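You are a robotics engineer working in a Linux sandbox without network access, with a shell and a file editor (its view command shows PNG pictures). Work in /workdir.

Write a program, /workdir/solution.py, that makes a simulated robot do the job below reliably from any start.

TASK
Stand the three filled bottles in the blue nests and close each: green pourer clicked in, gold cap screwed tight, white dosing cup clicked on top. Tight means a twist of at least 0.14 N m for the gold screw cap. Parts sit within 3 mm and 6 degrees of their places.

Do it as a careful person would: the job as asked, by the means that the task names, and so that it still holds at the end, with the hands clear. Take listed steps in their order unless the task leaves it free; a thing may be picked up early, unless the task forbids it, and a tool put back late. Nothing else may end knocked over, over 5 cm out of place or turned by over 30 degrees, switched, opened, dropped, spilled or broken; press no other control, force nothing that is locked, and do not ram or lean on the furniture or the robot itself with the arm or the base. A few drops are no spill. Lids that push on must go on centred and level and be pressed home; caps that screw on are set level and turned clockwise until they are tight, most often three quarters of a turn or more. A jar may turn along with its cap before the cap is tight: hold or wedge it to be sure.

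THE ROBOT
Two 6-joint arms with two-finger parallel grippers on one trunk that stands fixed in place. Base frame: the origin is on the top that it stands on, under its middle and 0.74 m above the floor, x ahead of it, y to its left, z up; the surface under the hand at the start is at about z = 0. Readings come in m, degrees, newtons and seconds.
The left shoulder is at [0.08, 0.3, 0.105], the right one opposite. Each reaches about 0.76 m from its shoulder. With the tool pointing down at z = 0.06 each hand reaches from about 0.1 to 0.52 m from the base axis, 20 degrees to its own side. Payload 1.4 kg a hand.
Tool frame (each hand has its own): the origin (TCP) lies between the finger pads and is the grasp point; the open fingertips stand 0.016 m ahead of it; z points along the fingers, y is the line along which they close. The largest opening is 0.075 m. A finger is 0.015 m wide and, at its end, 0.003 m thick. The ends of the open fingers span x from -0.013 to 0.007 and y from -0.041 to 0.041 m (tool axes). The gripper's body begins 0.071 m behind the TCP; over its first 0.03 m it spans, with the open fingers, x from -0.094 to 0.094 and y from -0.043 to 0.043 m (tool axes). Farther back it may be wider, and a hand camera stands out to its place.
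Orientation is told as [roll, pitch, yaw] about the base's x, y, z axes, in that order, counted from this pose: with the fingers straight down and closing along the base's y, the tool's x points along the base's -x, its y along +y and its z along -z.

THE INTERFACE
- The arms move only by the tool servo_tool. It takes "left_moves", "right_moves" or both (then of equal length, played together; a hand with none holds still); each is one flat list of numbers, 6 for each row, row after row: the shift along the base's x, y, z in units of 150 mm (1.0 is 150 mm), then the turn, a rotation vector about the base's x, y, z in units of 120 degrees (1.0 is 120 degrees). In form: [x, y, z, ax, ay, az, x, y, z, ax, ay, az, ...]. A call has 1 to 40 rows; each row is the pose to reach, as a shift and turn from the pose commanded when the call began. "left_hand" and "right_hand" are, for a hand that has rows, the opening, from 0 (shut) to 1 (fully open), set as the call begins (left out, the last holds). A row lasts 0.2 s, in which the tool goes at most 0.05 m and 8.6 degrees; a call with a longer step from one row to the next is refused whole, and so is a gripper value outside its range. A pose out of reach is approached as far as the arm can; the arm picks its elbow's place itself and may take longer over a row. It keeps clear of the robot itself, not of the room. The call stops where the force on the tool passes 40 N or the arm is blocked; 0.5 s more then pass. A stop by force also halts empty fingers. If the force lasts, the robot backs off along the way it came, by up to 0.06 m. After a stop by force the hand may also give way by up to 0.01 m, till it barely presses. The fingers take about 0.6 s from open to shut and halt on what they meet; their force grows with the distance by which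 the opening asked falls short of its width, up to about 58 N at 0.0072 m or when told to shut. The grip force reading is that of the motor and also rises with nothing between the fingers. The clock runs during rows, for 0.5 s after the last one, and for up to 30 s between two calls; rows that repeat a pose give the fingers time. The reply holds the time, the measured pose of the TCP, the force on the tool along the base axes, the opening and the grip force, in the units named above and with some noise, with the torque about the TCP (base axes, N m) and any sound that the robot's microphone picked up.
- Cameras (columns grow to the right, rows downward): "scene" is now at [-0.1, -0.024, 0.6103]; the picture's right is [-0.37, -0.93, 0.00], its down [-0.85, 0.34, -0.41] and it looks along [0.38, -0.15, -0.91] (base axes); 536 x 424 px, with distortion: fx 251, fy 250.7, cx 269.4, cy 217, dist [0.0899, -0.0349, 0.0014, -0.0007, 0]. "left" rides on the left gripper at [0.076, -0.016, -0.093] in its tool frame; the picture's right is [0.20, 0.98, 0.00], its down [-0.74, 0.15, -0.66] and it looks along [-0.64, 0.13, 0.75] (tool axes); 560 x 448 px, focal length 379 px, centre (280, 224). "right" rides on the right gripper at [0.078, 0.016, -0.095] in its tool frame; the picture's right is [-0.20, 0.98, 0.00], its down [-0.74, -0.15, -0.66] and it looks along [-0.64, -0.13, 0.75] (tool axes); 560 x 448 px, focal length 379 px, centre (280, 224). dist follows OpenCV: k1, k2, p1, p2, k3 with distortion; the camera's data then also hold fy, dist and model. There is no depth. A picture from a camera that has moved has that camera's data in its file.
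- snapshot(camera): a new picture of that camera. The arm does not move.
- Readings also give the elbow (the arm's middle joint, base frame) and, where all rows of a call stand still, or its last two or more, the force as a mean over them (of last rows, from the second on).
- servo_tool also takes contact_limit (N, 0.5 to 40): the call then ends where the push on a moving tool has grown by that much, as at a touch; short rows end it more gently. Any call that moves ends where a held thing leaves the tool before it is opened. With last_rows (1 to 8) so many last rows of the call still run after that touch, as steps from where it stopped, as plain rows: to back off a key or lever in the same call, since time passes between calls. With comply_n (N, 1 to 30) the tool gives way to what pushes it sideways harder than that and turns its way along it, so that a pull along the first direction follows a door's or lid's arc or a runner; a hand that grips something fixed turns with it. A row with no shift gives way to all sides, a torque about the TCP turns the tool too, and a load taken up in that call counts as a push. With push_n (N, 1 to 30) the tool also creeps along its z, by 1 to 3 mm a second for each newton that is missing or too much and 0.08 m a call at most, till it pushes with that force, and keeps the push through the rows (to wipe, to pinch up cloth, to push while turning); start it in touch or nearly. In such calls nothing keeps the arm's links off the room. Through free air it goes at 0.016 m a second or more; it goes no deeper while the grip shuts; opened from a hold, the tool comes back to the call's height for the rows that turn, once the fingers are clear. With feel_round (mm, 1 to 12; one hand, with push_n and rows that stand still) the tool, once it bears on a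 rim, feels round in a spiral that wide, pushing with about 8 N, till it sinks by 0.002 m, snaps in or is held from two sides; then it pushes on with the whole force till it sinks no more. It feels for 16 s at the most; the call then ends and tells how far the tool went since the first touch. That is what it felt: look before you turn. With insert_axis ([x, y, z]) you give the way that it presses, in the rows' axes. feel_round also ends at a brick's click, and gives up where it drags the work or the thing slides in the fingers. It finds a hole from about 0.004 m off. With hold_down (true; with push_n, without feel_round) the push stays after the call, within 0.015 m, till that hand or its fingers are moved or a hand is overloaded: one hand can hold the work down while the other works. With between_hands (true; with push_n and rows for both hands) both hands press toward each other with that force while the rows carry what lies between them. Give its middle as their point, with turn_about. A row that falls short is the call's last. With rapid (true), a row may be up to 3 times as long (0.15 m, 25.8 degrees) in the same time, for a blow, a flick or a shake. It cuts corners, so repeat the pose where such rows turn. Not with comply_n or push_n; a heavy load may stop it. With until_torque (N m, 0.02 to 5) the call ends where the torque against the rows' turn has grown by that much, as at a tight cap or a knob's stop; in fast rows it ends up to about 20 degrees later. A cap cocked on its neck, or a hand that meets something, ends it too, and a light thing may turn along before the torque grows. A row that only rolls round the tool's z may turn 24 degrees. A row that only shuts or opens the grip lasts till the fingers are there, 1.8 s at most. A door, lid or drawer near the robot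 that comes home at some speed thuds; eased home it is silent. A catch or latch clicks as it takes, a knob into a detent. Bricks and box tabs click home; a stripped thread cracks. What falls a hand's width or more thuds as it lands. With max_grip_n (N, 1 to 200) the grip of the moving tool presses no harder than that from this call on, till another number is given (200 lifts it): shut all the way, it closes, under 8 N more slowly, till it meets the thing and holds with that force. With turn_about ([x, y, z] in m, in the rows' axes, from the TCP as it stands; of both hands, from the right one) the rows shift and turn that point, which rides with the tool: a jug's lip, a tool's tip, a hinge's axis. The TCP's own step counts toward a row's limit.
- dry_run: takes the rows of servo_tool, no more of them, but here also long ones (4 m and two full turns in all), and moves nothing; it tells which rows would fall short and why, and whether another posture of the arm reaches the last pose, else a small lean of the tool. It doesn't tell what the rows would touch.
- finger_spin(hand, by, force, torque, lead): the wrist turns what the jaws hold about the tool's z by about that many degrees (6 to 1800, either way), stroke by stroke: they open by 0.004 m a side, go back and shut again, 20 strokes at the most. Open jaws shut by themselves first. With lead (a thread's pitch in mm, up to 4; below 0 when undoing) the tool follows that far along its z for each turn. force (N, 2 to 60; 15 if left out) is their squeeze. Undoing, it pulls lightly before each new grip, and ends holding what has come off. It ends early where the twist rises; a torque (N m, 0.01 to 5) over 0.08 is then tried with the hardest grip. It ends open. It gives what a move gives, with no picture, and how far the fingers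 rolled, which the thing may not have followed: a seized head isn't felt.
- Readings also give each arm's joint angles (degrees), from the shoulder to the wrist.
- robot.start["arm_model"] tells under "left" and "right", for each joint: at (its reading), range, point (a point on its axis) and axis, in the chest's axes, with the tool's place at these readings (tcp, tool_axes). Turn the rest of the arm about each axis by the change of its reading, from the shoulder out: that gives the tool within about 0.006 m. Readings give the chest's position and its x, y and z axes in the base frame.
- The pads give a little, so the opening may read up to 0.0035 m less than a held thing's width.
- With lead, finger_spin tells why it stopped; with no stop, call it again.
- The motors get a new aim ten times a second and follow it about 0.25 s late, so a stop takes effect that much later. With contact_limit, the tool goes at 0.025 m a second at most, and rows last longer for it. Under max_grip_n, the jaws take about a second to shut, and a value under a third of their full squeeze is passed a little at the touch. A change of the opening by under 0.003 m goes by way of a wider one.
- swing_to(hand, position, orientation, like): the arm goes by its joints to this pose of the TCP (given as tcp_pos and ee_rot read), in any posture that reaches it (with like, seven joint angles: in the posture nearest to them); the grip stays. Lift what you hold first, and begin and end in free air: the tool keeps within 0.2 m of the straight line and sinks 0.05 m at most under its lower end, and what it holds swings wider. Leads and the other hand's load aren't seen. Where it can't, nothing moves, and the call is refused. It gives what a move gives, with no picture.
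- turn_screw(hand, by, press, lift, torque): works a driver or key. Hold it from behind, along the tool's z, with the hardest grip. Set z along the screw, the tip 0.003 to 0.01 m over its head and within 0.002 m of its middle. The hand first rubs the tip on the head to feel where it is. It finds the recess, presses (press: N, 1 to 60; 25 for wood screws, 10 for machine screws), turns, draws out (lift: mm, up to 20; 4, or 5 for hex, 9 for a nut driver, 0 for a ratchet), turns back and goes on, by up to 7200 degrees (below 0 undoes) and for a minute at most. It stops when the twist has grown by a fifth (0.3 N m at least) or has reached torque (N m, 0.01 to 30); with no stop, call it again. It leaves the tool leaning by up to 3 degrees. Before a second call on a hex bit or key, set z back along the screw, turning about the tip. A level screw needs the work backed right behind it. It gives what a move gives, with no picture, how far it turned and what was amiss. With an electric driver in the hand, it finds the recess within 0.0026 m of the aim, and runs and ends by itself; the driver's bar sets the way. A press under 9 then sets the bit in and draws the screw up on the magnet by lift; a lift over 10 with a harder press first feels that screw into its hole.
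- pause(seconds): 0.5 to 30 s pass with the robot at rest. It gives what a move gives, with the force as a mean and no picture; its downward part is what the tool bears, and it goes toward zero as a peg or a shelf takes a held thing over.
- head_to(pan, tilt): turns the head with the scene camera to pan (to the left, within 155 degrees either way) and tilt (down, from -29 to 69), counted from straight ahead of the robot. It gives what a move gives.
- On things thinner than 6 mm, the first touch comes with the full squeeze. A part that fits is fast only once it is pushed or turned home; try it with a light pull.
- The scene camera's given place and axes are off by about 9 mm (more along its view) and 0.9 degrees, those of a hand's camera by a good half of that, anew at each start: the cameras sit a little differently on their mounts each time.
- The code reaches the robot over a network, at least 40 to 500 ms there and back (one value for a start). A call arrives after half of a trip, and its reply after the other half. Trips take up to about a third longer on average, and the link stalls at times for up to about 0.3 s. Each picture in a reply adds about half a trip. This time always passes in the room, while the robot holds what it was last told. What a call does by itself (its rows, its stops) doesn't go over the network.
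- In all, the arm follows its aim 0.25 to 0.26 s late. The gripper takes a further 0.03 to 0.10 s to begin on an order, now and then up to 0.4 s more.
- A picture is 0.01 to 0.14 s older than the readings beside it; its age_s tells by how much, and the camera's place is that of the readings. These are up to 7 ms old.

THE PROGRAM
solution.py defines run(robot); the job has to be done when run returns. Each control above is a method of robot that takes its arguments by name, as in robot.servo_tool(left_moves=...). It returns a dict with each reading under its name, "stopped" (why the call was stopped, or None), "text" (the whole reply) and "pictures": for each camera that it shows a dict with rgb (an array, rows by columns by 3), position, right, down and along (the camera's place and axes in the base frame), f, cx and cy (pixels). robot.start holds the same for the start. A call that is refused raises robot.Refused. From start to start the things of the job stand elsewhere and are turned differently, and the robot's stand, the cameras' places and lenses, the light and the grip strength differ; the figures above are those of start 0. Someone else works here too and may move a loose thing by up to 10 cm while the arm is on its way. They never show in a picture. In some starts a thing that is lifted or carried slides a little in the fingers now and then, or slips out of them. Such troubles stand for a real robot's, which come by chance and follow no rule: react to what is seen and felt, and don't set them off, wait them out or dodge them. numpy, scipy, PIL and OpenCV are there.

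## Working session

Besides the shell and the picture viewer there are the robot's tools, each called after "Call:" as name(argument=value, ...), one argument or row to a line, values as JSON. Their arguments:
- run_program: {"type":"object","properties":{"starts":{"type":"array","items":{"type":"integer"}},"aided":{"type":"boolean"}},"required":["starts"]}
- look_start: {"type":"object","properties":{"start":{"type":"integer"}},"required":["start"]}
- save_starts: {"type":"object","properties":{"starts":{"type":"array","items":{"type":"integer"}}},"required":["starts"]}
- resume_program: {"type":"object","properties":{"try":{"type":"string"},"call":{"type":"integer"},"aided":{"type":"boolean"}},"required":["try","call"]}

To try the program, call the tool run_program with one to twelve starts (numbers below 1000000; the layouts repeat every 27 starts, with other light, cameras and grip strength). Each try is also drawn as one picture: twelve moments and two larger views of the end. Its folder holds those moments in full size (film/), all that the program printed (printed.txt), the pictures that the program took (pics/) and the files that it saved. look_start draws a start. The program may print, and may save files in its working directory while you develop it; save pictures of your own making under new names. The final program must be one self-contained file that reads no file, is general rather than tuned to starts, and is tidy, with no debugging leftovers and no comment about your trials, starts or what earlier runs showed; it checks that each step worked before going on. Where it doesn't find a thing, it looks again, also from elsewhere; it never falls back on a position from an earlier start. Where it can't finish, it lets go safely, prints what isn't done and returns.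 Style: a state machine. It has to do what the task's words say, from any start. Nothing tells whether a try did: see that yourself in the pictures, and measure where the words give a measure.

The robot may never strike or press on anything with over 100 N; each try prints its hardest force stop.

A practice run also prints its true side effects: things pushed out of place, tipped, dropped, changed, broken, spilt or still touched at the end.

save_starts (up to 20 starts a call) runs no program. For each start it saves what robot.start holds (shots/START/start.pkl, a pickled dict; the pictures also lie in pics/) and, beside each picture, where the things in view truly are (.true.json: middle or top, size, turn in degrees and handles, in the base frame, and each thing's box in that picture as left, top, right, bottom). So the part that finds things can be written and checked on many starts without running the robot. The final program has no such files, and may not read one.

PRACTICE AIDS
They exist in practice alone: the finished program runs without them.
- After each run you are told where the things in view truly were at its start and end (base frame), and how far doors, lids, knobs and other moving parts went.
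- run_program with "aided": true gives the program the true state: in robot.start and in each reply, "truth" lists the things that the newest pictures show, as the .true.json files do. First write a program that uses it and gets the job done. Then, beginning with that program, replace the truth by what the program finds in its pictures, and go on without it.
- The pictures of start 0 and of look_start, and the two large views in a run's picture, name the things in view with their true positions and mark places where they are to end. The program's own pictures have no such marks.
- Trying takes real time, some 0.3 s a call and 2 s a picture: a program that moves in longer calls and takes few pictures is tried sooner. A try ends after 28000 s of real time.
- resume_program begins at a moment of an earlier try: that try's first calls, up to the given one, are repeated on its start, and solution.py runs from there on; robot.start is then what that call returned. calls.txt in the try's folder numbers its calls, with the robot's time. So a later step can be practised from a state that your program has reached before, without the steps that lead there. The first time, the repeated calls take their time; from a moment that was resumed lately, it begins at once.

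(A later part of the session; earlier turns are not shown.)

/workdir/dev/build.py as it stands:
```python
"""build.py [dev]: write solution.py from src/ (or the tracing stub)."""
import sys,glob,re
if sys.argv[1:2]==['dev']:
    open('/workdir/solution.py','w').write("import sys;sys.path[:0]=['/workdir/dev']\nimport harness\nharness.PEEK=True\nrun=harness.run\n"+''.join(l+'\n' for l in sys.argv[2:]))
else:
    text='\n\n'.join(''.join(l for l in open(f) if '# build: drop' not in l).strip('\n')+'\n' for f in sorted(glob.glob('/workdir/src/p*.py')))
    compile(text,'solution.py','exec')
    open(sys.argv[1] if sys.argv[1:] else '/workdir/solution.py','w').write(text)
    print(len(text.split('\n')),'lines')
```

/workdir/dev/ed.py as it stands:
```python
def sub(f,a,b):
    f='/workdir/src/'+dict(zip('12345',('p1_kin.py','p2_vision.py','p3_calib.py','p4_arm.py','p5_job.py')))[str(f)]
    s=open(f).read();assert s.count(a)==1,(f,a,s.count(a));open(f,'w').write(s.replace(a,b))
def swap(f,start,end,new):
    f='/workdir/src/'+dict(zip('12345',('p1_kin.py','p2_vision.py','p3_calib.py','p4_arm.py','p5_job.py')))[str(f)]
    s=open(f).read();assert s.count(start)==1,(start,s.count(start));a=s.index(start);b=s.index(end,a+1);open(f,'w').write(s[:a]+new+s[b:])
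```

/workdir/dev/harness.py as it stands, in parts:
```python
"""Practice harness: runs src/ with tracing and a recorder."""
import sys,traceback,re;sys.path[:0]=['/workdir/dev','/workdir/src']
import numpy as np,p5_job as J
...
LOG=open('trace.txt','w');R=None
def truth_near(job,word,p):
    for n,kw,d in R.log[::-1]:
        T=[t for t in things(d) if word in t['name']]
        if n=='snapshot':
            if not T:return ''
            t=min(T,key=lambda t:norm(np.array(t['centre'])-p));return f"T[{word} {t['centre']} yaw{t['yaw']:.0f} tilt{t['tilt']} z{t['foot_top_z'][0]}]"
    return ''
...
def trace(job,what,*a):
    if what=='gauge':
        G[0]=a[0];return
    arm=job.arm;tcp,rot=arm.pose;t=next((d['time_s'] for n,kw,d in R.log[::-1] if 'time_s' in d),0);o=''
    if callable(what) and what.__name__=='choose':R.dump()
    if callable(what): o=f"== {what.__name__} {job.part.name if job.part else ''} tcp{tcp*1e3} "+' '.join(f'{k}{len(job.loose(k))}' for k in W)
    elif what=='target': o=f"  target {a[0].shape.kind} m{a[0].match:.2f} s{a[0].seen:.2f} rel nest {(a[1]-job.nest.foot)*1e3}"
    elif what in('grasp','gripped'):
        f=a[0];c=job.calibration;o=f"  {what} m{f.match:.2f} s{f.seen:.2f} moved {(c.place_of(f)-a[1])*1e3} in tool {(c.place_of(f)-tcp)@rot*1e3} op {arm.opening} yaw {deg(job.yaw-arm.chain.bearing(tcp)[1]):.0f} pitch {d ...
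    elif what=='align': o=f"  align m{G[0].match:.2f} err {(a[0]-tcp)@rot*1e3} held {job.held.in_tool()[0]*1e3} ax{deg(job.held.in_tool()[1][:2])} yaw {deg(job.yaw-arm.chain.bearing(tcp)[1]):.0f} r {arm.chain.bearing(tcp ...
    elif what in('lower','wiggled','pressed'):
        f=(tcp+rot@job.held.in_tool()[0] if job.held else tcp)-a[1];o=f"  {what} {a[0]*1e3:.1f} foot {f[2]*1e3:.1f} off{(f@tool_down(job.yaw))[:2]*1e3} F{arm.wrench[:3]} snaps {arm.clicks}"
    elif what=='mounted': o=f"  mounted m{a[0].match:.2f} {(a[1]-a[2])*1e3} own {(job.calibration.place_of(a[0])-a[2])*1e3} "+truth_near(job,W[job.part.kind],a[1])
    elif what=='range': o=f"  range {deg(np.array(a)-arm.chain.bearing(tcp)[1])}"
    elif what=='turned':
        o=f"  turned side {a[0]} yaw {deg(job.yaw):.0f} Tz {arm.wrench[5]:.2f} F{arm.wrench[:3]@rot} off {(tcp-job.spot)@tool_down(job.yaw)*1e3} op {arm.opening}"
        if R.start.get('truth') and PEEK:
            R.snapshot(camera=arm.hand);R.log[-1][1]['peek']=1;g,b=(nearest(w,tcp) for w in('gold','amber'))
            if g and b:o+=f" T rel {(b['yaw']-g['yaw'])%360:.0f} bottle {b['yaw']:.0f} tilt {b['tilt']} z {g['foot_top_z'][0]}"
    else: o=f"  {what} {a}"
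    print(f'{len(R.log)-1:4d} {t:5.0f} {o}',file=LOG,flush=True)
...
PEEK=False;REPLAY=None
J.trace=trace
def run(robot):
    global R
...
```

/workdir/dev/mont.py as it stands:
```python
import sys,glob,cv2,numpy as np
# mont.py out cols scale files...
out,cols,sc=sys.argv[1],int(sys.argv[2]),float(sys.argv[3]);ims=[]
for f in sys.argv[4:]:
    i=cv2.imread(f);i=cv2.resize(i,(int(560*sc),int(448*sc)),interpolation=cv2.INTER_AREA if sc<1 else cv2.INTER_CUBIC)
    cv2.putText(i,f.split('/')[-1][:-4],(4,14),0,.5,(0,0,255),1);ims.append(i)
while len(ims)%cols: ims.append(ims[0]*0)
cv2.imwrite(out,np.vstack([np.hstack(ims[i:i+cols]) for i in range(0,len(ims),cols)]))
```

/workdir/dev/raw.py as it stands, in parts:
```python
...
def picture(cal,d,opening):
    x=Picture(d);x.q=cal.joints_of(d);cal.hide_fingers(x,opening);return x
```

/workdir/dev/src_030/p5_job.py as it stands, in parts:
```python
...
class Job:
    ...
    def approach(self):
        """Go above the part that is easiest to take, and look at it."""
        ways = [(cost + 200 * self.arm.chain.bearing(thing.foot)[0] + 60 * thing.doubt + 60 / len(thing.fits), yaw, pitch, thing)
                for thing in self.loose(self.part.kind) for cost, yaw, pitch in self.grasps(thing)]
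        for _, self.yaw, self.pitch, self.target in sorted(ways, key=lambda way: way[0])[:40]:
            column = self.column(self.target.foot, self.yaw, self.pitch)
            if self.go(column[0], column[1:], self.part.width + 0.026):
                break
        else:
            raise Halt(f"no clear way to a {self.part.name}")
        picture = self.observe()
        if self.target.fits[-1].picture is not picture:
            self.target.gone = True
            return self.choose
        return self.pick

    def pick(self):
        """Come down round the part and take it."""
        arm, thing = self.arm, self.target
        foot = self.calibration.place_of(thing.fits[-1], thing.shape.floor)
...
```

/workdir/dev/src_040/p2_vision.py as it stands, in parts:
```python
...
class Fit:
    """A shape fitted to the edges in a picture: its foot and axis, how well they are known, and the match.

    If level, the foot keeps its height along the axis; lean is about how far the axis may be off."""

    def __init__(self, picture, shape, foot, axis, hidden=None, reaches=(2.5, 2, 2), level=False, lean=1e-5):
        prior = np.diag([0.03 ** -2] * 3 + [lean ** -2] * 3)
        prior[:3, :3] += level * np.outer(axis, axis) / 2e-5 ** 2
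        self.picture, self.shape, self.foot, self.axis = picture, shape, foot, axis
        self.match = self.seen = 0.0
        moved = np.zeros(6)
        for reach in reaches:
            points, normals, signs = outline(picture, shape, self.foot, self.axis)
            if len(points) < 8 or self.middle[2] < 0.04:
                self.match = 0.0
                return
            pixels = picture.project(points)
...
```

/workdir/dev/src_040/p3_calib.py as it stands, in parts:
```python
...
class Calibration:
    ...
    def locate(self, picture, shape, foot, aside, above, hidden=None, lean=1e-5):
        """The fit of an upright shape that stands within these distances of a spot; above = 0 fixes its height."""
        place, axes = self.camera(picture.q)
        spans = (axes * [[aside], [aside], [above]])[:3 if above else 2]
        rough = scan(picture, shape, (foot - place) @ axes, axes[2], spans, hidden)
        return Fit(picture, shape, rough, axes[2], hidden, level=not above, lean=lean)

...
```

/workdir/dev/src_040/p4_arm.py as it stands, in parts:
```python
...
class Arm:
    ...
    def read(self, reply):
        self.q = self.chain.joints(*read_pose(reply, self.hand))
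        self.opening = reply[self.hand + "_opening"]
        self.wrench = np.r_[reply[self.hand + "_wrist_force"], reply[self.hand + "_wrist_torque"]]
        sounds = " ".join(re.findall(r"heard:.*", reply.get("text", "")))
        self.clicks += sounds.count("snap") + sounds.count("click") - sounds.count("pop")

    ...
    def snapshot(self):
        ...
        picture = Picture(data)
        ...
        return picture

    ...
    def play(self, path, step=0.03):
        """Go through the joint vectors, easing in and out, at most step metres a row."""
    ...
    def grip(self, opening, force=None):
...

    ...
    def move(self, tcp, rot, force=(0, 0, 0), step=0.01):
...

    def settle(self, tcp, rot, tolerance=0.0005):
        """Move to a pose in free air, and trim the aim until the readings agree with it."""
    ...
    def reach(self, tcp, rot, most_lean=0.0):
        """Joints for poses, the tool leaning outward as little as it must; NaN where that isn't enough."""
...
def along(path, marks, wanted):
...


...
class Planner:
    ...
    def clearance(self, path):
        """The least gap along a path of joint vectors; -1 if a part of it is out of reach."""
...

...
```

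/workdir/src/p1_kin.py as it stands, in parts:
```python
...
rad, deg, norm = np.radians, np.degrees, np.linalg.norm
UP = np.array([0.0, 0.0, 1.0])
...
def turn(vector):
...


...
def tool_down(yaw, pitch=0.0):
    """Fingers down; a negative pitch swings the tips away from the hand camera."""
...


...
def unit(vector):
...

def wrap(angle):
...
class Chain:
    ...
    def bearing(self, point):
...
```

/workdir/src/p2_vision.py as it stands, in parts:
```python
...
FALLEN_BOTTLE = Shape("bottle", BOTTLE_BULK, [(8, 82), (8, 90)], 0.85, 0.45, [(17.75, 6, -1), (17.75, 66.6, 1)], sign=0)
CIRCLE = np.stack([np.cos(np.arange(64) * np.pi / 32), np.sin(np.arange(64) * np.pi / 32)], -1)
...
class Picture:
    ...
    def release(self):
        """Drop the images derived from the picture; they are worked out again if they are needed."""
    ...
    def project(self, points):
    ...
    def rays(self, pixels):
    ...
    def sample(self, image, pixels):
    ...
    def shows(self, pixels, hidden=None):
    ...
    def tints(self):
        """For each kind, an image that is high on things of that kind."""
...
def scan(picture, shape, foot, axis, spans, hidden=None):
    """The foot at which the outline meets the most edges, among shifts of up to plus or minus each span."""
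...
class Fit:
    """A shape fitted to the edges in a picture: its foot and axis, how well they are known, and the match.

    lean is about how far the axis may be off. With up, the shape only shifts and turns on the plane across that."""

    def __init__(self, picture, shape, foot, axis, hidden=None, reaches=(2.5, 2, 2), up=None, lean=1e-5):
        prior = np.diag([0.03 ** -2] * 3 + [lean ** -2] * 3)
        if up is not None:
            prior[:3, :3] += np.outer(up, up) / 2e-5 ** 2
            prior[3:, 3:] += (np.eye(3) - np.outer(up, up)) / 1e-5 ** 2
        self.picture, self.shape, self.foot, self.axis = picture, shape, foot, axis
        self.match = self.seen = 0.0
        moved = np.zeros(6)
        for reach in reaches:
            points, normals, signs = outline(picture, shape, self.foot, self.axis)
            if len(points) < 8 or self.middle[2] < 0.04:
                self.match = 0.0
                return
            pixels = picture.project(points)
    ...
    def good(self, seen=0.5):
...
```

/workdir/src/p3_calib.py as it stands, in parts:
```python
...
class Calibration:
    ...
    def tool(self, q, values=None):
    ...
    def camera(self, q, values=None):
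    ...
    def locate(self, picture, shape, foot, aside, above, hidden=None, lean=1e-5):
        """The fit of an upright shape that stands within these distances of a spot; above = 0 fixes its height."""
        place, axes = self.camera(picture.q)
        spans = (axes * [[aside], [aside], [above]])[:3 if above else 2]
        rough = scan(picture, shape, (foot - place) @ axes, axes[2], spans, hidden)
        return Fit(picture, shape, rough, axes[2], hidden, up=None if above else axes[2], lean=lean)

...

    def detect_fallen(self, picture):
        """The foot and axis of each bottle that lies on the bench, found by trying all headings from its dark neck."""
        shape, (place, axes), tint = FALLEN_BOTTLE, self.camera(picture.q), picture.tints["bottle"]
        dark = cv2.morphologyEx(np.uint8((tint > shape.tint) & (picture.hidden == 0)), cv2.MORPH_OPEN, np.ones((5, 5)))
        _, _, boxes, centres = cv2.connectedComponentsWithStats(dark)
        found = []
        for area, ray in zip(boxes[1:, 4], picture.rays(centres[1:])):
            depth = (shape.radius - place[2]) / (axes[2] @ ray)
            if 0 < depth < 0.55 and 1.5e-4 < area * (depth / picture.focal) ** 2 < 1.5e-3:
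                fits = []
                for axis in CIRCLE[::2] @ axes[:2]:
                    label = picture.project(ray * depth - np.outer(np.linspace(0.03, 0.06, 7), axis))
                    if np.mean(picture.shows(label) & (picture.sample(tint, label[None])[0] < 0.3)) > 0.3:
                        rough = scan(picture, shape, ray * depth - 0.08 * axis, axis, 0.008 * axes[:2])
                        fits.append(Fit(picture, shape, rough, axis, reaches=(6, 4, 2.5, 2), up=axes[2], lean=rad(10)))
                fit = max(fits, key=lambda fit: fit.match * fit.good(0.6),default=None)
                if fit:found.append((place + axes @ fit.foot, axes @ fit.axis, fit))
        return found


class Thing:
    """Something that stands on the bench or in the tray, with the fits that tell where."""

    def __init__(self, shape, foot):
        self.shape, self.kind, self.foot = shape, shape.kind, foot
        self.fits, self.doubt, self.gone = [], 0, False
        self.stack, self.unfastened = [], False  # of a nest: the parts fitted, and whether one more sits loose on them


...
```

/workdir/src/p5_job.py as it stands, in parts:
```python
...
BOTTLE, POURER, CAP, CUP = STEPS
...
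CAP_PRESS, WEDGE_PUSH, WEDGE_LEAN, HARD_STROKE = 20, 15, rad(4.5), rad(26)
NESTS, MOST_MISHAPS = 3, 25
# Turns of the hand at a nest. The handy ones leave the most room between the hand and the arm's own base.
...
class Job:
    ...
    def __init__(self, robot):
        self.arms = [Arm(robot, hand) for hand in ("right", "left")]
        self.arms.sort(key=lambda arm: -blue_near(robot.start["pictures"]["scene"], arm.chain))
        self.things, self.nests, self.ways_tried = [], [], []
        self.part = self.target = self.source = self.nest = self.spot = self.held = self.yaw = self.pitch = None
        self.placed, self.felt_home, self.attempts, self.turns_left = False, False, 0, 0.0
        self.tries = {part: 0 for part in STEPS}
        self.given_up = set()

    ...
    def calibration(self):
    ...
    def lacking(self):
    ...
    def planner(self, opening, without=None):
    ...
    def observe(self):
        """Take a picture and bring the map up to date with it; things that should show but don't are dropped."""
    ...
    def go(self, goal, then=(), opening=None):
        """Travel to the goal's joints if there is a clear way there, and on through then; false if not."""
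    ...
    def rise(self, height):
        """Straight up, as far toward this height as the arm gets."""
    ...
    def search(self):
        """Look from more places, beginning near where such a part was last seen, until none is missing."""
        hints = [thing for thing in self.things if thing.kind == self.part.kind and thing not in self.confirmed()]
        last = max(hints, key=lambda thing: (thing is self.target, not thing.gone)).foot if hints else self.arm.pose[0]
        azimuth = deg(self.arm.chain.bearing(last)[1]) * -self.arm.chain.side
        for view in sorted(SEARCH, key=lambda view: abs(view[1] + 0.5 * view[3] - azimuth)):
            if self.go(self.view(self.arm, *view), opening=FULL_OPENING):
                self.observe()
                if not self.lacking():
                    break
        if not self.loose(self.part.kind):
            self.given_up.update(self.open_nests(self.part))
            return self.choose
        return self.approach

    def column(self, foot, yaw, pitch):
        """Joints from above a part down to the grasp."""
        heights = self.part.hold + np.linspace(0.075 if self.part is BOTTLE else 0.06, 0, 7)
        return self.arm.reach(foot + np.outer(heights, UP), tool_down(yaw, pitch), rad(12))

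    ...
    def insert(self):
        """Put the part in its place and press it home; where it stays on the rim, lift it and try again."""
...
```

```bash
cd /workdir/dev; cat > /tmp/e1.py <<'E'
import sys;sys.path.insert(0,'/workdir/dev')
from ed import *
swap(2,'''    lean is about how far the axis may be off. With up''','''        self.picture, self.shape, self.foot, self.axis = picture''','''    If level, the foot keeps its height along the axis; lean is about how far the axis may be off."""

    def __init__(self, picture, shape, foot, axis, hidden=None, reaches=(2.5, 2, 2), level=False, lean=1e-5):
        prior = np.diag([0.03 ** -2] * 3 + [lean ** -2] * 3)
        prior[:3, :3] += level * np.outer(axis, axis) / 2e-5 ** 2
''')
sub(3,'hidden, up=None if above else axes[2], lean=lean)','hidden, level=not above, lean=lean)')
swap(3,'''    def detect_fallen''','''

class Thing:''','''    def detect_fallen(self, picture):
        """The foot and axis of a bottle that lies on the bench, or None; all headings are tried from its dark neck."""
        shape, (place, axes), tint = FALLEN_BOTTLE, self.camera(picture.q), picture.tints["bottle"]
        dark = cv2.morphologyEx(np.uint8((tint > shape.tint) & (picture.hidden == 0)), cv2.MORPH_OPEN, np.ones((5, 5)))
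        _, _, boxes, centres = cv2.connectedComponentsWithStats(dark)
        best, found = 0.0, None
        for area, ray in zip(boxes[1:, 4], picture.rays(centres[1:])):
            depth = (shape.radius - place[2]) / (axes[2] @ ray)
            if not (0 < depth < 0.55 and 1.5e-4 < area * (depth / picture.focal) ** 2 < 1.5e-3):
                continue
            for axis in CIRCLE[::2] @ axes[:2]:
                label = picture.project(ray * depth - np.outer(np.linspace(0.03, 0.06, 7), axis))
                if np.mean(picture.shows(label) & (picture.sample(tint, label[None])[0] < 0.3)) > 0.3:
                    rough = scan(picture, shape, ray * depth - 0.08 * axis, axis, 0.01 * axes[:2])
                    fit = Fit(picture, shape, rough, axis, reaches=(6, 4, 2.5, 2), lean=rad(1))
                    foot, neck = place + axes @ fit.foot, place + axes @ fit.middle
                    if fit.good(0.6) and fit.match > best and -0.002 < min(foot[2], neck[2]) and max(foot[2], neck[2]) < 0.04:
                        heading = unit((neck - foot) * [1, 1, 0])
                        best, found = fit.match, (neck - heading * shape.middle, heading)
                        trace(None, "fallen", fit, found)  # build: drop
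        return found
''')
sub(5,'''                self.observe()
                if not self.lacking():
                    break
''','''                picture = self.observe()
                if not self.lacking():
                    break
                if self.part is BOTTLE and self.source is not None and self.raisings < MOST_RAISINGS:
                    self.fallen = self.calibration.detect_fallen(picture)
                    picture.release()
                    if self.fallen:
                        return self.stand_up
''')
sub(5,'NESTS, MOST_MISHAPS = 3, 25','NESTS, MOST_MISHAPS, MOST_RAISINGS = 3, 25, 5')
sub(5,'''        self.tries = {part''','''        self.fallen, self.raisings = None, 0
        self.tries = {part''')
sub(5,'''    def column(self, foot, yaw, pitch):''','''    def raising(self, yaw):
        """Joints from above the fallen bottle down to its neck, and from there in an arc to over its foot."""
        (foot, axis), radius = self.fallen, FALLEN_BOTTLE.radius
        angles = np.linspace(0, np.pi / 2, 16)[:, None]
        arc = foot + (NECK_GRIP * np.cos(angles) - radius * np.sin(angles)) * axis + UP * (
            NECK_GRIP * np.sin(angles) + radius * np.cos(angles) - radius + 0.01)
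        column = arc[0] + np.outer(np.linspace(0.08, 0, 7), UP)
        return [self.arm.reach(places, tool_down(yaw), rad(20)) for places in (column, arc)]

    def stand_up(self):
        """Take a fallen bottle by the neck, so lightly that it pivots between the pads, and raise it onto its foot."""
        arm, (foot, axis) = self.arm, self.fallen
        self.raisings += 1
        heading, azimuth = np.arctan2(axis[1], axis[0]), arm.chain.bearing(foot)[1]
        for yaw in sorted((heading, heading + np.pi), key=lambda yaw: abs(wrap(yaw - azimuth))):
            column, arc = self.raising(yaw)
            if self.planner(0.045).clearance(np.vstack([column, arc])) > 0.002 and self.go(column[0], [*column[1:], *arc], 0.045):
                break
        else:
            return self.choose
        self.fallen = self.calibration.detect_fallen(arm.snapshot()) or self.fallen
        yaw += wrap(np.arctan2(self.fallen[1][1], self.fallen[1][0]) - heading)
        column, arc = self.raising(yaw)
        arm.play(column[:-1], 0.015)
        arm.settle(*self.calibration.tool(column[-1]), 0.001)
        trace(self, "peek")  # build: drop
        arm.grip(0, PIVOT_SQUEEZE)
        trace(self, "peek")  # build: drop
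        for piece in np.array_split(arc, 4):
            arm.play(piece + arm.trim, 0.006)
            trace(self, "peek")  # build: drop
        arm.move(*self.calibration.tool(arc[-1]), -3 * UP)
        trace(self, "peek")  # build: drop
        arm.grip(0.05)
        self.rise(0.16)
        self.observe()
        trace(self, "peek")  # build: drop
        return self.choose

    def column(self, foot, yaw, pitch):''')
sub(5,'''NESTS, MOST''','''NECK_GRIP, PIVOT_SQUEEZE = 0.086, 3  # where and how hard a fallen bottle is taken
NESTS, MOST''')
s=open('/workdir/dev/harness.py').read()
s=s.replace("""    arm=job.arm;tcp""","""    if what=='fallen':
        print(f'     fallen m{a[0].match:.2f} s{a[0].seen:.2f} foot{a[1][0]*1e3} heading {deg(np.arctan2(a[1][1][1],a[1][1][0])):.0f}',file=LOG,flush=True);return
    arm=job.arm;tcp""")
s=s.replace("""    elif what=='range'""","""    elif what=='peek':
        R.snapshot(camera=arm.hand);R.log[-1][1]['peek']=1;o=f"  peek tcp{tcp*1e3} F{arm.wrench[:3]} op {arm.opening} "+truth_near(job,'amber',tcp)
    elif what=='range'""")
s=s.replace("J.trace=trace","J.trace=trace\nimport p3_calib;p3_calib.trace=trace")
open('/workdir/dev/harness.py','w').write(s)
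E
python /tmp/e1.py; cd ..; python dev/build.py dev "harness.REPLAY=('041_start137',127)" "import p5_job as J" "su=J.Job.stand_up" "def stand_up(self):su(self)" "J.Job.stand_up=stand_up"; sed -n 125,130p runs/041_start137/calls.txt
```

```text
125 200.2 s servo_tool
126 203.0 s servo_tool
127 203.3 s snapshot
128 204.0 s dry_run
129 205.4 s servo_tool
130 206.9 s servo_tool
```

Call:
resume_program(
  try="041_start137",
  call=127,
  aided=true,
)

```text
start 137: the program ran to its end; ended at 258 s after 24 calls; force stops 0; side effects: none; picture: runs/042_start137/film.png
truly, at the start (base frame, m): filled amber bottle middle [0.204, 0.061, 0.047], turned -53.0 degrees; filled amber bottle middle [0.268, 0.142, 0.047], turned -97.0 degrees; filled amber bottle middle [0.118, -0.03, 0.047], turned -58.0 degrees; green pourer middle [0.038, -0.507, 0.013], turned -161.0 degrees; gold screw cap middle [0.101, -0.486, 0.016], turned -161.0 degrees; white dosing cup middle [0.164, -0.465, 0.017], turned -161.0 degrees; green pourer middle [0.059, -0.57, 0.013], turned -161.0 degrees; gold screw cap middle [0.122, -0.549, 0.016], turned -161.0 degrees; white dosing cup middle [0.185, -0.528, 0.017], turned -161.0 degrees; green pourer middle [0.08, -0.632, 0.013], turned -161.0 degrees; white dosing cup middle [0.205, -0.591, 0.017], turned -161.0 degrees; leaflet middle [0.487, -0.145, 0.133], turned -93.0 degrees; grey closure tray middle [0.122, -0.549, 0.006], turned -71.0 degrees
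truly, at the end (base frame, m): filled amber bottle middle [0.215, 0.004, 0.018], turned -116.0 degrees; filled amber bottle middle [0.268, 0.142, 0.047], turned -97.0 degrees; filled amber bottle middle [0.195, -0.3, 0.055], turned -150.0 degrees; green pourer middle [0.038, -0.507, 0.013], turned -161.0 degrees; gold screw cap middle [0.101, -0.486, 0.016], turned -161.0 degrees; white dosing cup middle [0.164, -0.465, 0.017], turned -161.0 degrees; green pourer middle [0.059, -0.57, 0.013], turned -161.0 degrees; gold screw cap middle [0.122, -0.549, 0.016], turned -161.0 degrees; white dosing cup middle [0.185, -0.528, 0.017], turned -161.0 degrees; green pourer middle [0.08, -0.632, 0.013], turned -161.0 degrees; white dosing cup middle [0.205, -0.591, 0.017], turned -161.0 degrees; leaflet middle [0.487, -0.145, 0.133], turned -93.0 degrees
carry: stopped in row 10 (right hand): the held thing left the tool; the commanded pose is now the measured one
recover: the bottle has left the hand
Not done: nest 1 lacks its bottle, pourer, screw cap, dosing cup; nest 2 lacks its bottle, pourer, screw cap, dosing cup; nest 3 lacks its pourer, screw cap, dosing cup
```

```bash
cd /workdir; grep -A30 "fallen" runs/042_start137/trace.txt | cut -c1-200; ls runs/042_start137/pics; cd dev; python mont.py m2.png 4 0.8 $(ls ../runs/042_start137/pics/*right.png | tail -8)
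```

```text
     fallen m0.68 s1.00 foot[257.8   2.3   6.2] heading -32
     fallen m0.77 s1.00 foot[245.9  -9.5  13.3] heading -26
 127   203 == stand_up bottle tcp[ 160.5 -128.9  188.3] bottle1 pourer3 cap3 cup3
 135   234   peek tcp[323.3 -46.3  24.1] F[ 0.  -0.1  0.9] op 0.045 T[amber [0.28, -0.028, 0.018] yaw-118 tilt90 z-0.007]
 137   238   peek tcp[323.1 -46.   22.9] F[-0.2  1.   1.1] op 0.023 T[amber [0.28, -0.026, 0.017] yaw-115 tilt90 z-0.007]
 139   240   peek tcp[314.3 -44.4  43.1] F[-0.9 -0.1 -1.8] op 0.0231 T[amber [0.274, -0.026, 0.027] yaw-99 tilt77 z-0.007]
 141   244   peek tcp[295.  -32.5  71.1] F[ 0.2  0.7 -1.5] op 0.0223 T[amber [0.259, -0.017, 0.04] yaw-86 tilt55 z-0.007]
 143   247   peek tcp[265.6 -18.9  88.1] F[ 1.1  0.5 -0.8] op 0.0223 T[amber [0.237, -0.007, 0.047] yaw-77 tilt38 z-0.005]
 145   250   peek tcp[232.4  -2.2  90.4] F[ 0.1  0.1 -2. ] op 0.0223 T[amber [0.205, 0.009, 0.047] yaw-76 tilt35 z-0.005]
 147   252   peek tcp[232.6  -2.3  90. ] F[1.6 0.  2.2] op 0.0223 T[amber [0.205, 0.009, 0.047] yaw-76 tilt35 z-0.005]
 151   257   peek tcp[233.8  -2.5 157. ] F[0.8 0.9 0.1] op 0.0503 T[amber [0.215, 0.004, 0.018] yaw-116 tilt90 z-0.007]
!! Not done: nest 1 lacks its bottle, pourer, screw cap, dosing cup; nest 2 lacks its bottle, pourer, screw cap, dosing cup; nest 3 lacks its pourer, screw cap, dosing cup
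155_right.json
155_right.png
161_right.json
161_right.png
165_right.json
165_right.png
167_right.json
167_right.png
169_right.json
169_right.png
171_right.json
171_right.png
174_right.json
174_right.png
176_right.json
176_right.png
178_right.json
178_right.png
181_right.json
181_right.png
182_right.json
182_right.png
```

View /workdir/dev/m2.png

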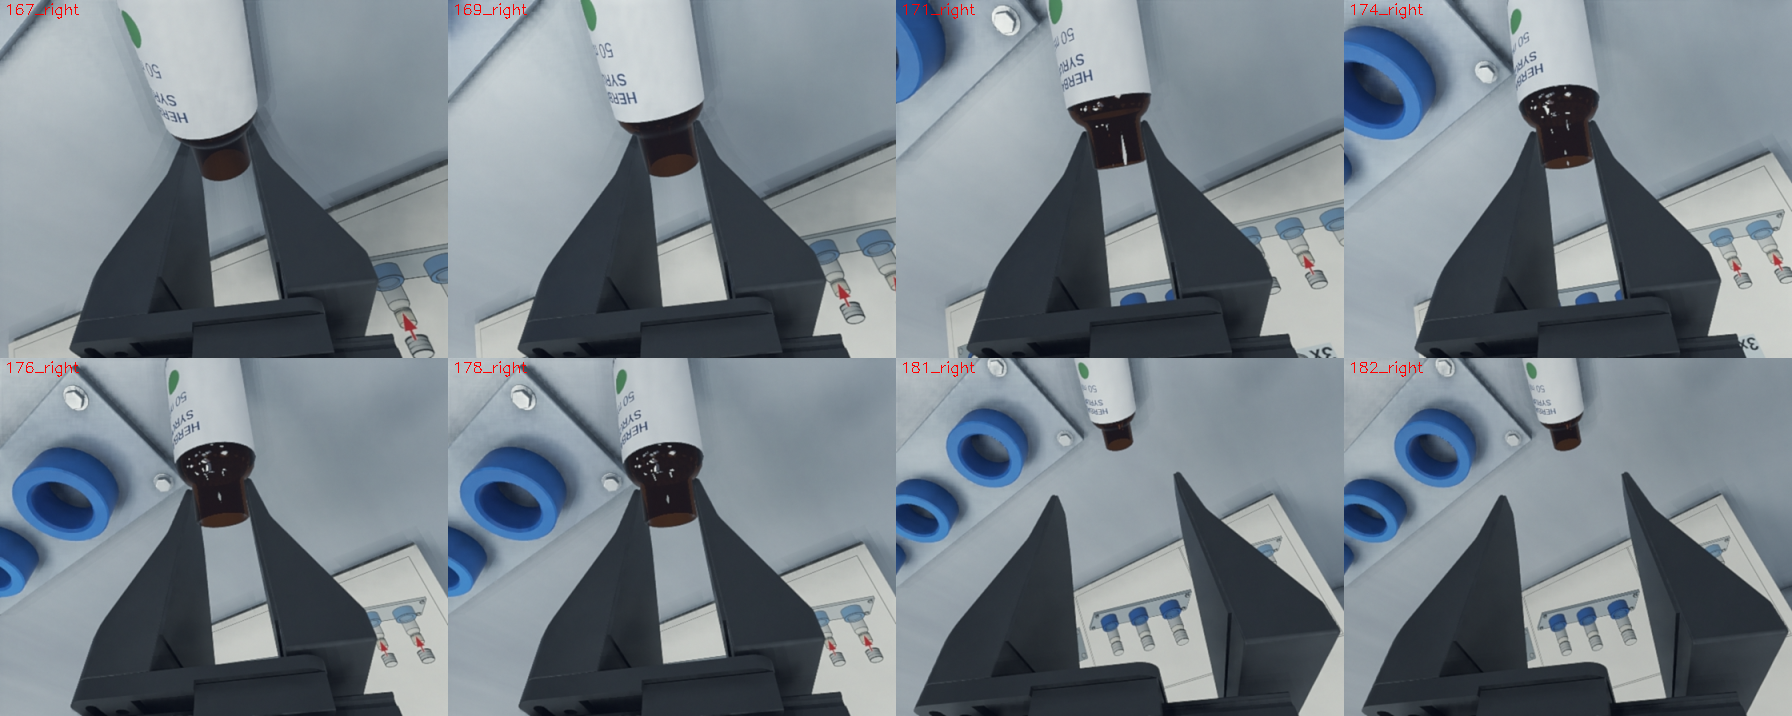

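```bash
cd /workdir/dev; cat > /tmp/e1.py <<'E'
import sys;sys.path.insert(0,'/workdir/dev')
from ed import *
swap(3,'''    def detect_fallen''','''

class Thing:''','''    def locate_fallen(self, picture, neck, heading):
        """The match, neck and heading of a bottle that lies on the bench about as given."""
        shape, (place, axes) = FALLEN_BOTTLE, self.camera(picture.q)
        rough = scan(picture, shape, (neck - heading * shape.middle - place) @ axes, heading @ axes, 0.01 * axes[:2])
        fit = Fit(picture, shape, rough, heading @ axes, reaches=(6, 4, 2.5, 2), lean=rad(1))
        ray, axis = axes @ fit.middle, axes @ fit.axis
        lies = fit.seen > 0.4 and abs(axis[2]) < 0.25 and abs(place[2] + ray[2] - shape.radius) < 0.06 * norm(ray)
        trace(None, "fallen", fit, place + ray, axis)  # build: drop
        return fit.match * lies, place + ray * (shape.radius - place[2]) / ray[2], unit(axis * [1, 1, 0])

    def detect_fallen(self, picture):
        """The neck and heading of a bottle that lies on the bench, or None; all headings are tried from each dark spot."""
        shape, (place, axes), tint = FALLEN_BOTTLE, self.camera(picture.q), picture.tints["bottle"]
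        dark = cv2.morphologyEx(np.uint8((tint > shape.tint) & (picture.hidden == 0)), cv2.MORPH_OPEN, np.ones((5, 5)))
        _, _, boxes, centres = cv2.connectedComponentsWithStats(dark)
        found = [(0.62,)]
        for area, ray in zip(boxes[1:, 4], picture.rays(centres[1:])):
            depth = (shape.radius - place[2]) / (axes[2] @ ray)
            if 0 < depth < 0.55 and 1.5e-4 < area * (depth / picture.focal) ** 2 < 1.5e-3:
                for heading in CIRCLE[::2] @ np.eye(3)[:2]:
                    label = picture.project(ray * depth - np.outer(np.linspace(0.03, 0.06, 7), heading @ axes))
                    if np.mean(picture.shows(label) & (picture.sample(tint, label[None])[0] < 0.3)) > 0.3:
                        found.append(self.locate_fallen(picture, place + axes @ ray * depth + 0.005 * heading, heading))
        picture.release()
        return max(found, key=lambda sight: sight[0])[1:] or None
''')
sub(5,'''                    picture.release()
''','')
sub(5,'NECK_GRIP, PIVOT_SQUEEZE = 0.086, 3','NECK_GRIP, PIVOT_SQUEEZE = 0.088, 3')
swap(5,'''    def raising(''','''    def column(self''','''    def raising(self, neck, heading, flipped, tipped):
        """Joints from above a fallen bottle down to its neck, and on in an arc to over its foot; the hand tips along."""
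        shape, angles = FALLEN_BOTTLE, np.linspace(0, np.pi / 2, 16)[:, None]
        edge, hinge = neck - heading * shape.middle - UP * shape.radius, np.cross(heading, UP)
        arc = edge + turn(hinge * angles) @ (heading * NECK_GRIP + UP * shape.radius)
        rots = turn(hinge * angles * tipped / 90) @ tool_down(np.arctan2(heading[1], heading[0]) + np.pi * flipped)
        arc -= 0.01 * rots[..., 2]
        column = arc[0] + np.outer(np.linspace(0.08, 0, 7), UP)
        return self.arm.reach(column, rots[0], rad(12)), self.arm.reach(arc, rots, rad(12))

    def stand_up(self):
        """Take a fallen bottle by the neck, so lightly that it pivots between the pads, and raise it onto its foot."""
        arm = self.arm
        self.raisings += 1
        for tipped, flipped in product((25, 15, 0), (0, 1)):
            column, arc = self.raising(*self.fallen, flipped, tipped)
            if self.planner(0.045).clearance(np.vstack([column, arc])) > 0.002 and self.go(column[0], [*column[1:], *arc], 0.045):
                break
        else:
            return self.choose
        match, *fallen = self.calibration.locate_fallen(arm.snapshot(), *self.fallen)
        trace(self, "way", tipped, flipped, match)  # build: drop
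        if match < 0.5:
            return self.choose
        column, arc = self.raising(*fallen, flipped, tipped)
        arm.play(column[:-1], 0.015)
        arm.settle(*self.calibration.tool(column[-1]), 0.001)
        trace(self, "peek")  # build: drop
        arm.grip(0, PIVOT_SQUEEZE)
        trace(self, "peek")  # build: drop
        for piece in np.array_split(arc, 4):
            arm.play(piece + arm.trim, 0.006)
            trace(self, "peek")  # build: drop
        arm.move(*self.calibration.tool(arc[-1]), -3 * UP)
        trace(self, "peek")  # build: drop
        arm.grip(0.05)
        self.rise(0.16)
        self.observe()
        trace(self, "peek")  # build: drop
        return self.choose

''')
s=open('/workdir/dev/harness.py').read()
a=s.index("        print(f'     fallen");b=s.index("\n",a)
s=s[:a]+"""        if a[0].match>.55:print(f'     fallen m{a[0].match:.2f} s{a[0].seen:.2f} neck{a[1]*1e3} heading {deg(np.arctan2(a[2][1],a[2][0])):.0f} slope {deg(a[2][2]):.0f}',file=LOG,flush=True)
        return"""+s[b:]
open('/workdir/dev/harness.py','w').write(s)
E
python /tmp/e1.py
```

```text
(no output)
```

Call:
resume_program(
  try="041_start137",
  call=127,
  aided=true,
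)

```text
start 137: the program ran to its end; ended at 257 s after 27 calls; force stops 0; side effects: none; picture: runs/043_start137/film.png
truly, at the start (base frame, m): filled amber bottle middle [0.204, 0.061, 0.047], turned -53.0 degrees; filled amber bottle middle [0.268, 0.142, 0.047], turned -97.0 degrees; filled amber bottle middle [0.118, -0.03, 0.047], turned -58.0 degrees; green pourer middle [0.038, -0.507, 0.013], turned -161.0 degrees; gold screw cap middle [0.101, -0.486, 0.016], turned -161.0 degrees; white dosing cup middle [0.164, -0.465, 0.017], turned -161.0 degrees; green pourer middle [0.059, -0.57, 0.013], turned -161.0 degrees; gold screw cap middle [0.122, -0.549, 0.016], turned -161.0 degrees; white dosing cup middle [0.185, -0.528, 0.017], turned -161.0 degrees; green pourer middle [0.08, -0.632, 0.013], turned -161.0 degrees; white dosing cup middle [0.205, -0.591, 0.017], turned -161.0 degrees; leaflet middle [0.487, -0.145, 0.133], turned -93.0 degrees; grey closure tray middle [0.122, -0.549, 0.006], turned -71.0 degrees
truly, at the end (base frame, m): filled amber bottle middle [0.196, 0.018, 0.047], turned -108.0 degrees; filled amber bottle middle [0.268, 0.142, 0.047], turned -97.0 degrees; filled amber bottle middle [0.195, -0.3, 0.055], turned -150.0 degrees; green pourer middle [0.038, -0.507, 0.013], turned -161.0 degrees; gold screw cap middle [0.101, -0.486, 0.016], turned -161.0 degrees; white dosing cup middle [0.164, -0.465, 0.017], turned -161.0 degrees; green pourer middle [0.059, -0.57, 0.013], turned -161.0 degrees; gold screw cap middle [0.122, -0.549, 0.016], turned -161.0 degrees; white dosing cup middle [0.185, -0.528, 0.017], turned -161.0 degrees; green pourer middle [0.08, -0.632, 0.013], turned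 -161.0 degrees; white dosing cup middle [0.205, -0.591, 0.017], turned -161.0 degrees; leaflet middle [0.487, -0.145, 0.133], turned -93.0 degrees; blue keeper plate middle [0.275, 0.93, 0.02], turned -86.0 degrees
carry: stopped in row 10 (right hand): the held thing left the tool; the commanded pose is now the measured one
recover: the bottle has left the hand
Not done: nest 1 lacks its bottle, pourer, screw cap, dosing cup; nest 2 lacks its bottle, pourer, screw cap, dosing cup; nest 3 lacks its pourer, screw cap, dosing cup
```

```bash
cd /workdir; grep -A30 "fallen" runs/043_start137/trace.txt | cut -c1-200
```

```text
     fallen m0.68 s1.00 neck[330.6 -43.5   6.2] heading -32 slope 1
     fallen m0.77 s1.00 neck[323.3 -46.9  13.3] heading -26 slope -3
 127   203 == stand_up bottle tcp[ 160.5 -128.9  188.3] bottle1 pourer3 cap3 cup3
     fallen m0.95 s0.46 neck[322.7 -49.9  14.8] heading -28 slope -1
 132   225   way (25, 0, np.float64(0.9491525423728814))
 138   233   peek tcp[323.4 -50.2  27.2] F[ 0.3  0.  -0.5] op 0.0452 T[amber [0.28, -0.028, 0.018] yaw-118 tilt90 z-0.007]
 140   237   peek tcp[323.6 -50.6  26.2] F[-0.5 -1.2  0.1] op 0.0232 T[amber [0.279, -0.029, 0.017] yaw-118 tilt90 z-0.007]
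 142   240   peek tcp[314.4 -45.6  46.7] F[ 0.5  0.1 -2.2] op 0.0232 T[amber [0.272, -0.025, 0.027] yaw-99 tilt76 z-0.007]
 144   243   peek tcp[291.  -33.3  76.5] F[-1.2  0.1 -1.1] op 0.0228 T[amber [0.256, -0.017, 0.041] yaw-84 tilt52 z-0.007]
 146   246   peek tcp[261.4 -16.8  93. ] F[ 0.5  0.3 -1.4] op 0.0224 T[amber [0.235, -0.006, 0.048] yaw-78 tilt33 z-0.005]
 148   250   peek tcp[228.5   1.7  99. ] F[1.5 2.5 2.5] op 0.0224 T[amber [0.211, 0.009, 0.049] yaw-74 tilt21 z-0.003]
 150   251   peek tcp[229.    2.2  98.5] F[ 0.1 -2.2  3.2] op 0.0224 T[amber [0.211, 0.01, 0.049] yaw-74 tilt21 z-0.003]
 154   256   peek tcp[229.4   2.  157.6] F[0.7 3.9 0.8] op 0.0505 T[amber [0.196, 0.018, 0.047] yaw-108 tilt0 z0.0]
!! Not done: nest 1 lacks its bottle, pourer, screw cap, dosing cup; nest 2 lacks its bottle, pourer, screw cap, dosing cup; nest 3 lacks its pourer, screw cap, dosing cup
```

```bash
cd /workdir && wc -l src/*.py && cat dev/build.py && cat solution.py && cat dev/faults.py
```

```text
  127 src/p1_kin.py
  297 src/p2_vision.py
  232 src/p3_calib.py
  269 src/p4_arm.py
  732 src/p5_job.py
 1657 total
"""build.py [dev]: write solution.py from src/ (or the tracing stub)."""
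import sys,glob,re
if sys.argv[1:2]==['dev']:
    open('/workdir/solution.py','w').write("import sys;sys.path[:0]=['/workdir/dev']\nimport harness\nharness.PEEK=True\nrun=harness.run\n"+''.join(l+'\n' for l in sys.argv[2:]))
else:
    text='\n\n'.join(''.join(l for l in open(f) if '# build: drop' not in l).strip('\n')+'\n' for f in sorted(glob.glob('/workdir/src/p*.py')))
    compile(text,'solution.py','exec')
    open(sys.argv[1] if sys.argv[1:] else '/workdir/solution.py','w').write(text)
    print(len(text.split('\n')),'lines')
import sys;sys.path[:0]=['/workdir/dev']
import harness
harness.PEEK=True
run=harness.run
harness.REPLAY=('041_start137',127)
import p5_job as J
su=J.Job.stand_up
def stand_up(self):su(self)
J.Job.stand_up=stand_up
"""Fault injection for the rarely used paths; the kind of fault goes by the layout."""
import os,harness,p5_job as J
from p5_job import *
N=[0]
def once(key,n=1,seen={}):
    seen[key]=seen.get(key,0)+1;return seen[key]<=n
def say(*a):print(*a,file=harness.LOG,flush=True)
def neck(mm):
    rise=Job.rise
    def f(self,h):
        if self.held and self.part is BOTTLE and once(('neck',id(self.target))):
            say('!! slide injected',mm);tcp,rot=self.arm.pose;self.arm.grip(.05);self.arm.move(tcp+UP*mm.pop(0)*1e-3,rot);self.arm.grip(0,30)
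        rise(self,h)
    Job.rise=f
def never_in():
    lower=Job.lower
    def f(self,spot):
        if once(('in',self.part.kind),2):return False
        return lower(self,spot)
    Job.lower=f;J.PECKS=PECKS[:2]
    f.__defaults__=None
def pop():
    lower=Job.lower
    def f(self,spot):
        if self.part is CAP and once('pop'):say('!! pop injected');self.arm.clicks=-1
        return lower(self,spot)
    Job.lower=f
def on_rim():
    lower=Job.lower;press=Job.press
    def f(self,spot):
        if self.part is not BOTTLE and once(('rim',self.part.kind)):
            say('!! let go early');self.arm.move(*self.held.pose(spot+UP*(self.part.entry-.001),self.yaw),step=.004);N[0]=1;return True
        return lower(self,spot)
    def g(self,pose,forces):
        if N[0]:N[0]=0;return
        press(self,pose,forces)
    Job.lower=f;Job.press=g
def halts():
    send=Arm.send;rng=np.random.default_rng(1)
    def f(self,path,**o):
        N[0]+=1
        if N[0]>35 and not o and len(path)>4 and rng.random()<.05:
            send(self,path[:len(path)//2]);self.aim,self.trim=self.q,np.zeros(6);raise Halt('injected stop')
        send(self,path,**o)
    Arm.send=f
def give_up():
    carry=Job.insert
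    def f(self):
        if self.part is POURER:raise Halt('injected')
        return carry(self)
    f.__name__='insert';Job.insert=f;J.MOST_MISHAPS=2
run0=harness.run
def run(robot):
    import re
    n=int(re.findall(r'start(\d+)',os.getcwd()+' start-1'.replace('-1','0'))[0]);say('cwd',os.getcwd())
    key=round(float(robot.start['right_tcp_pos'][0])*1e4)
    kind=PLAN.get(n) or PLAN.get('any')
    exec(kind);run0(robot)
PLAN={}
```

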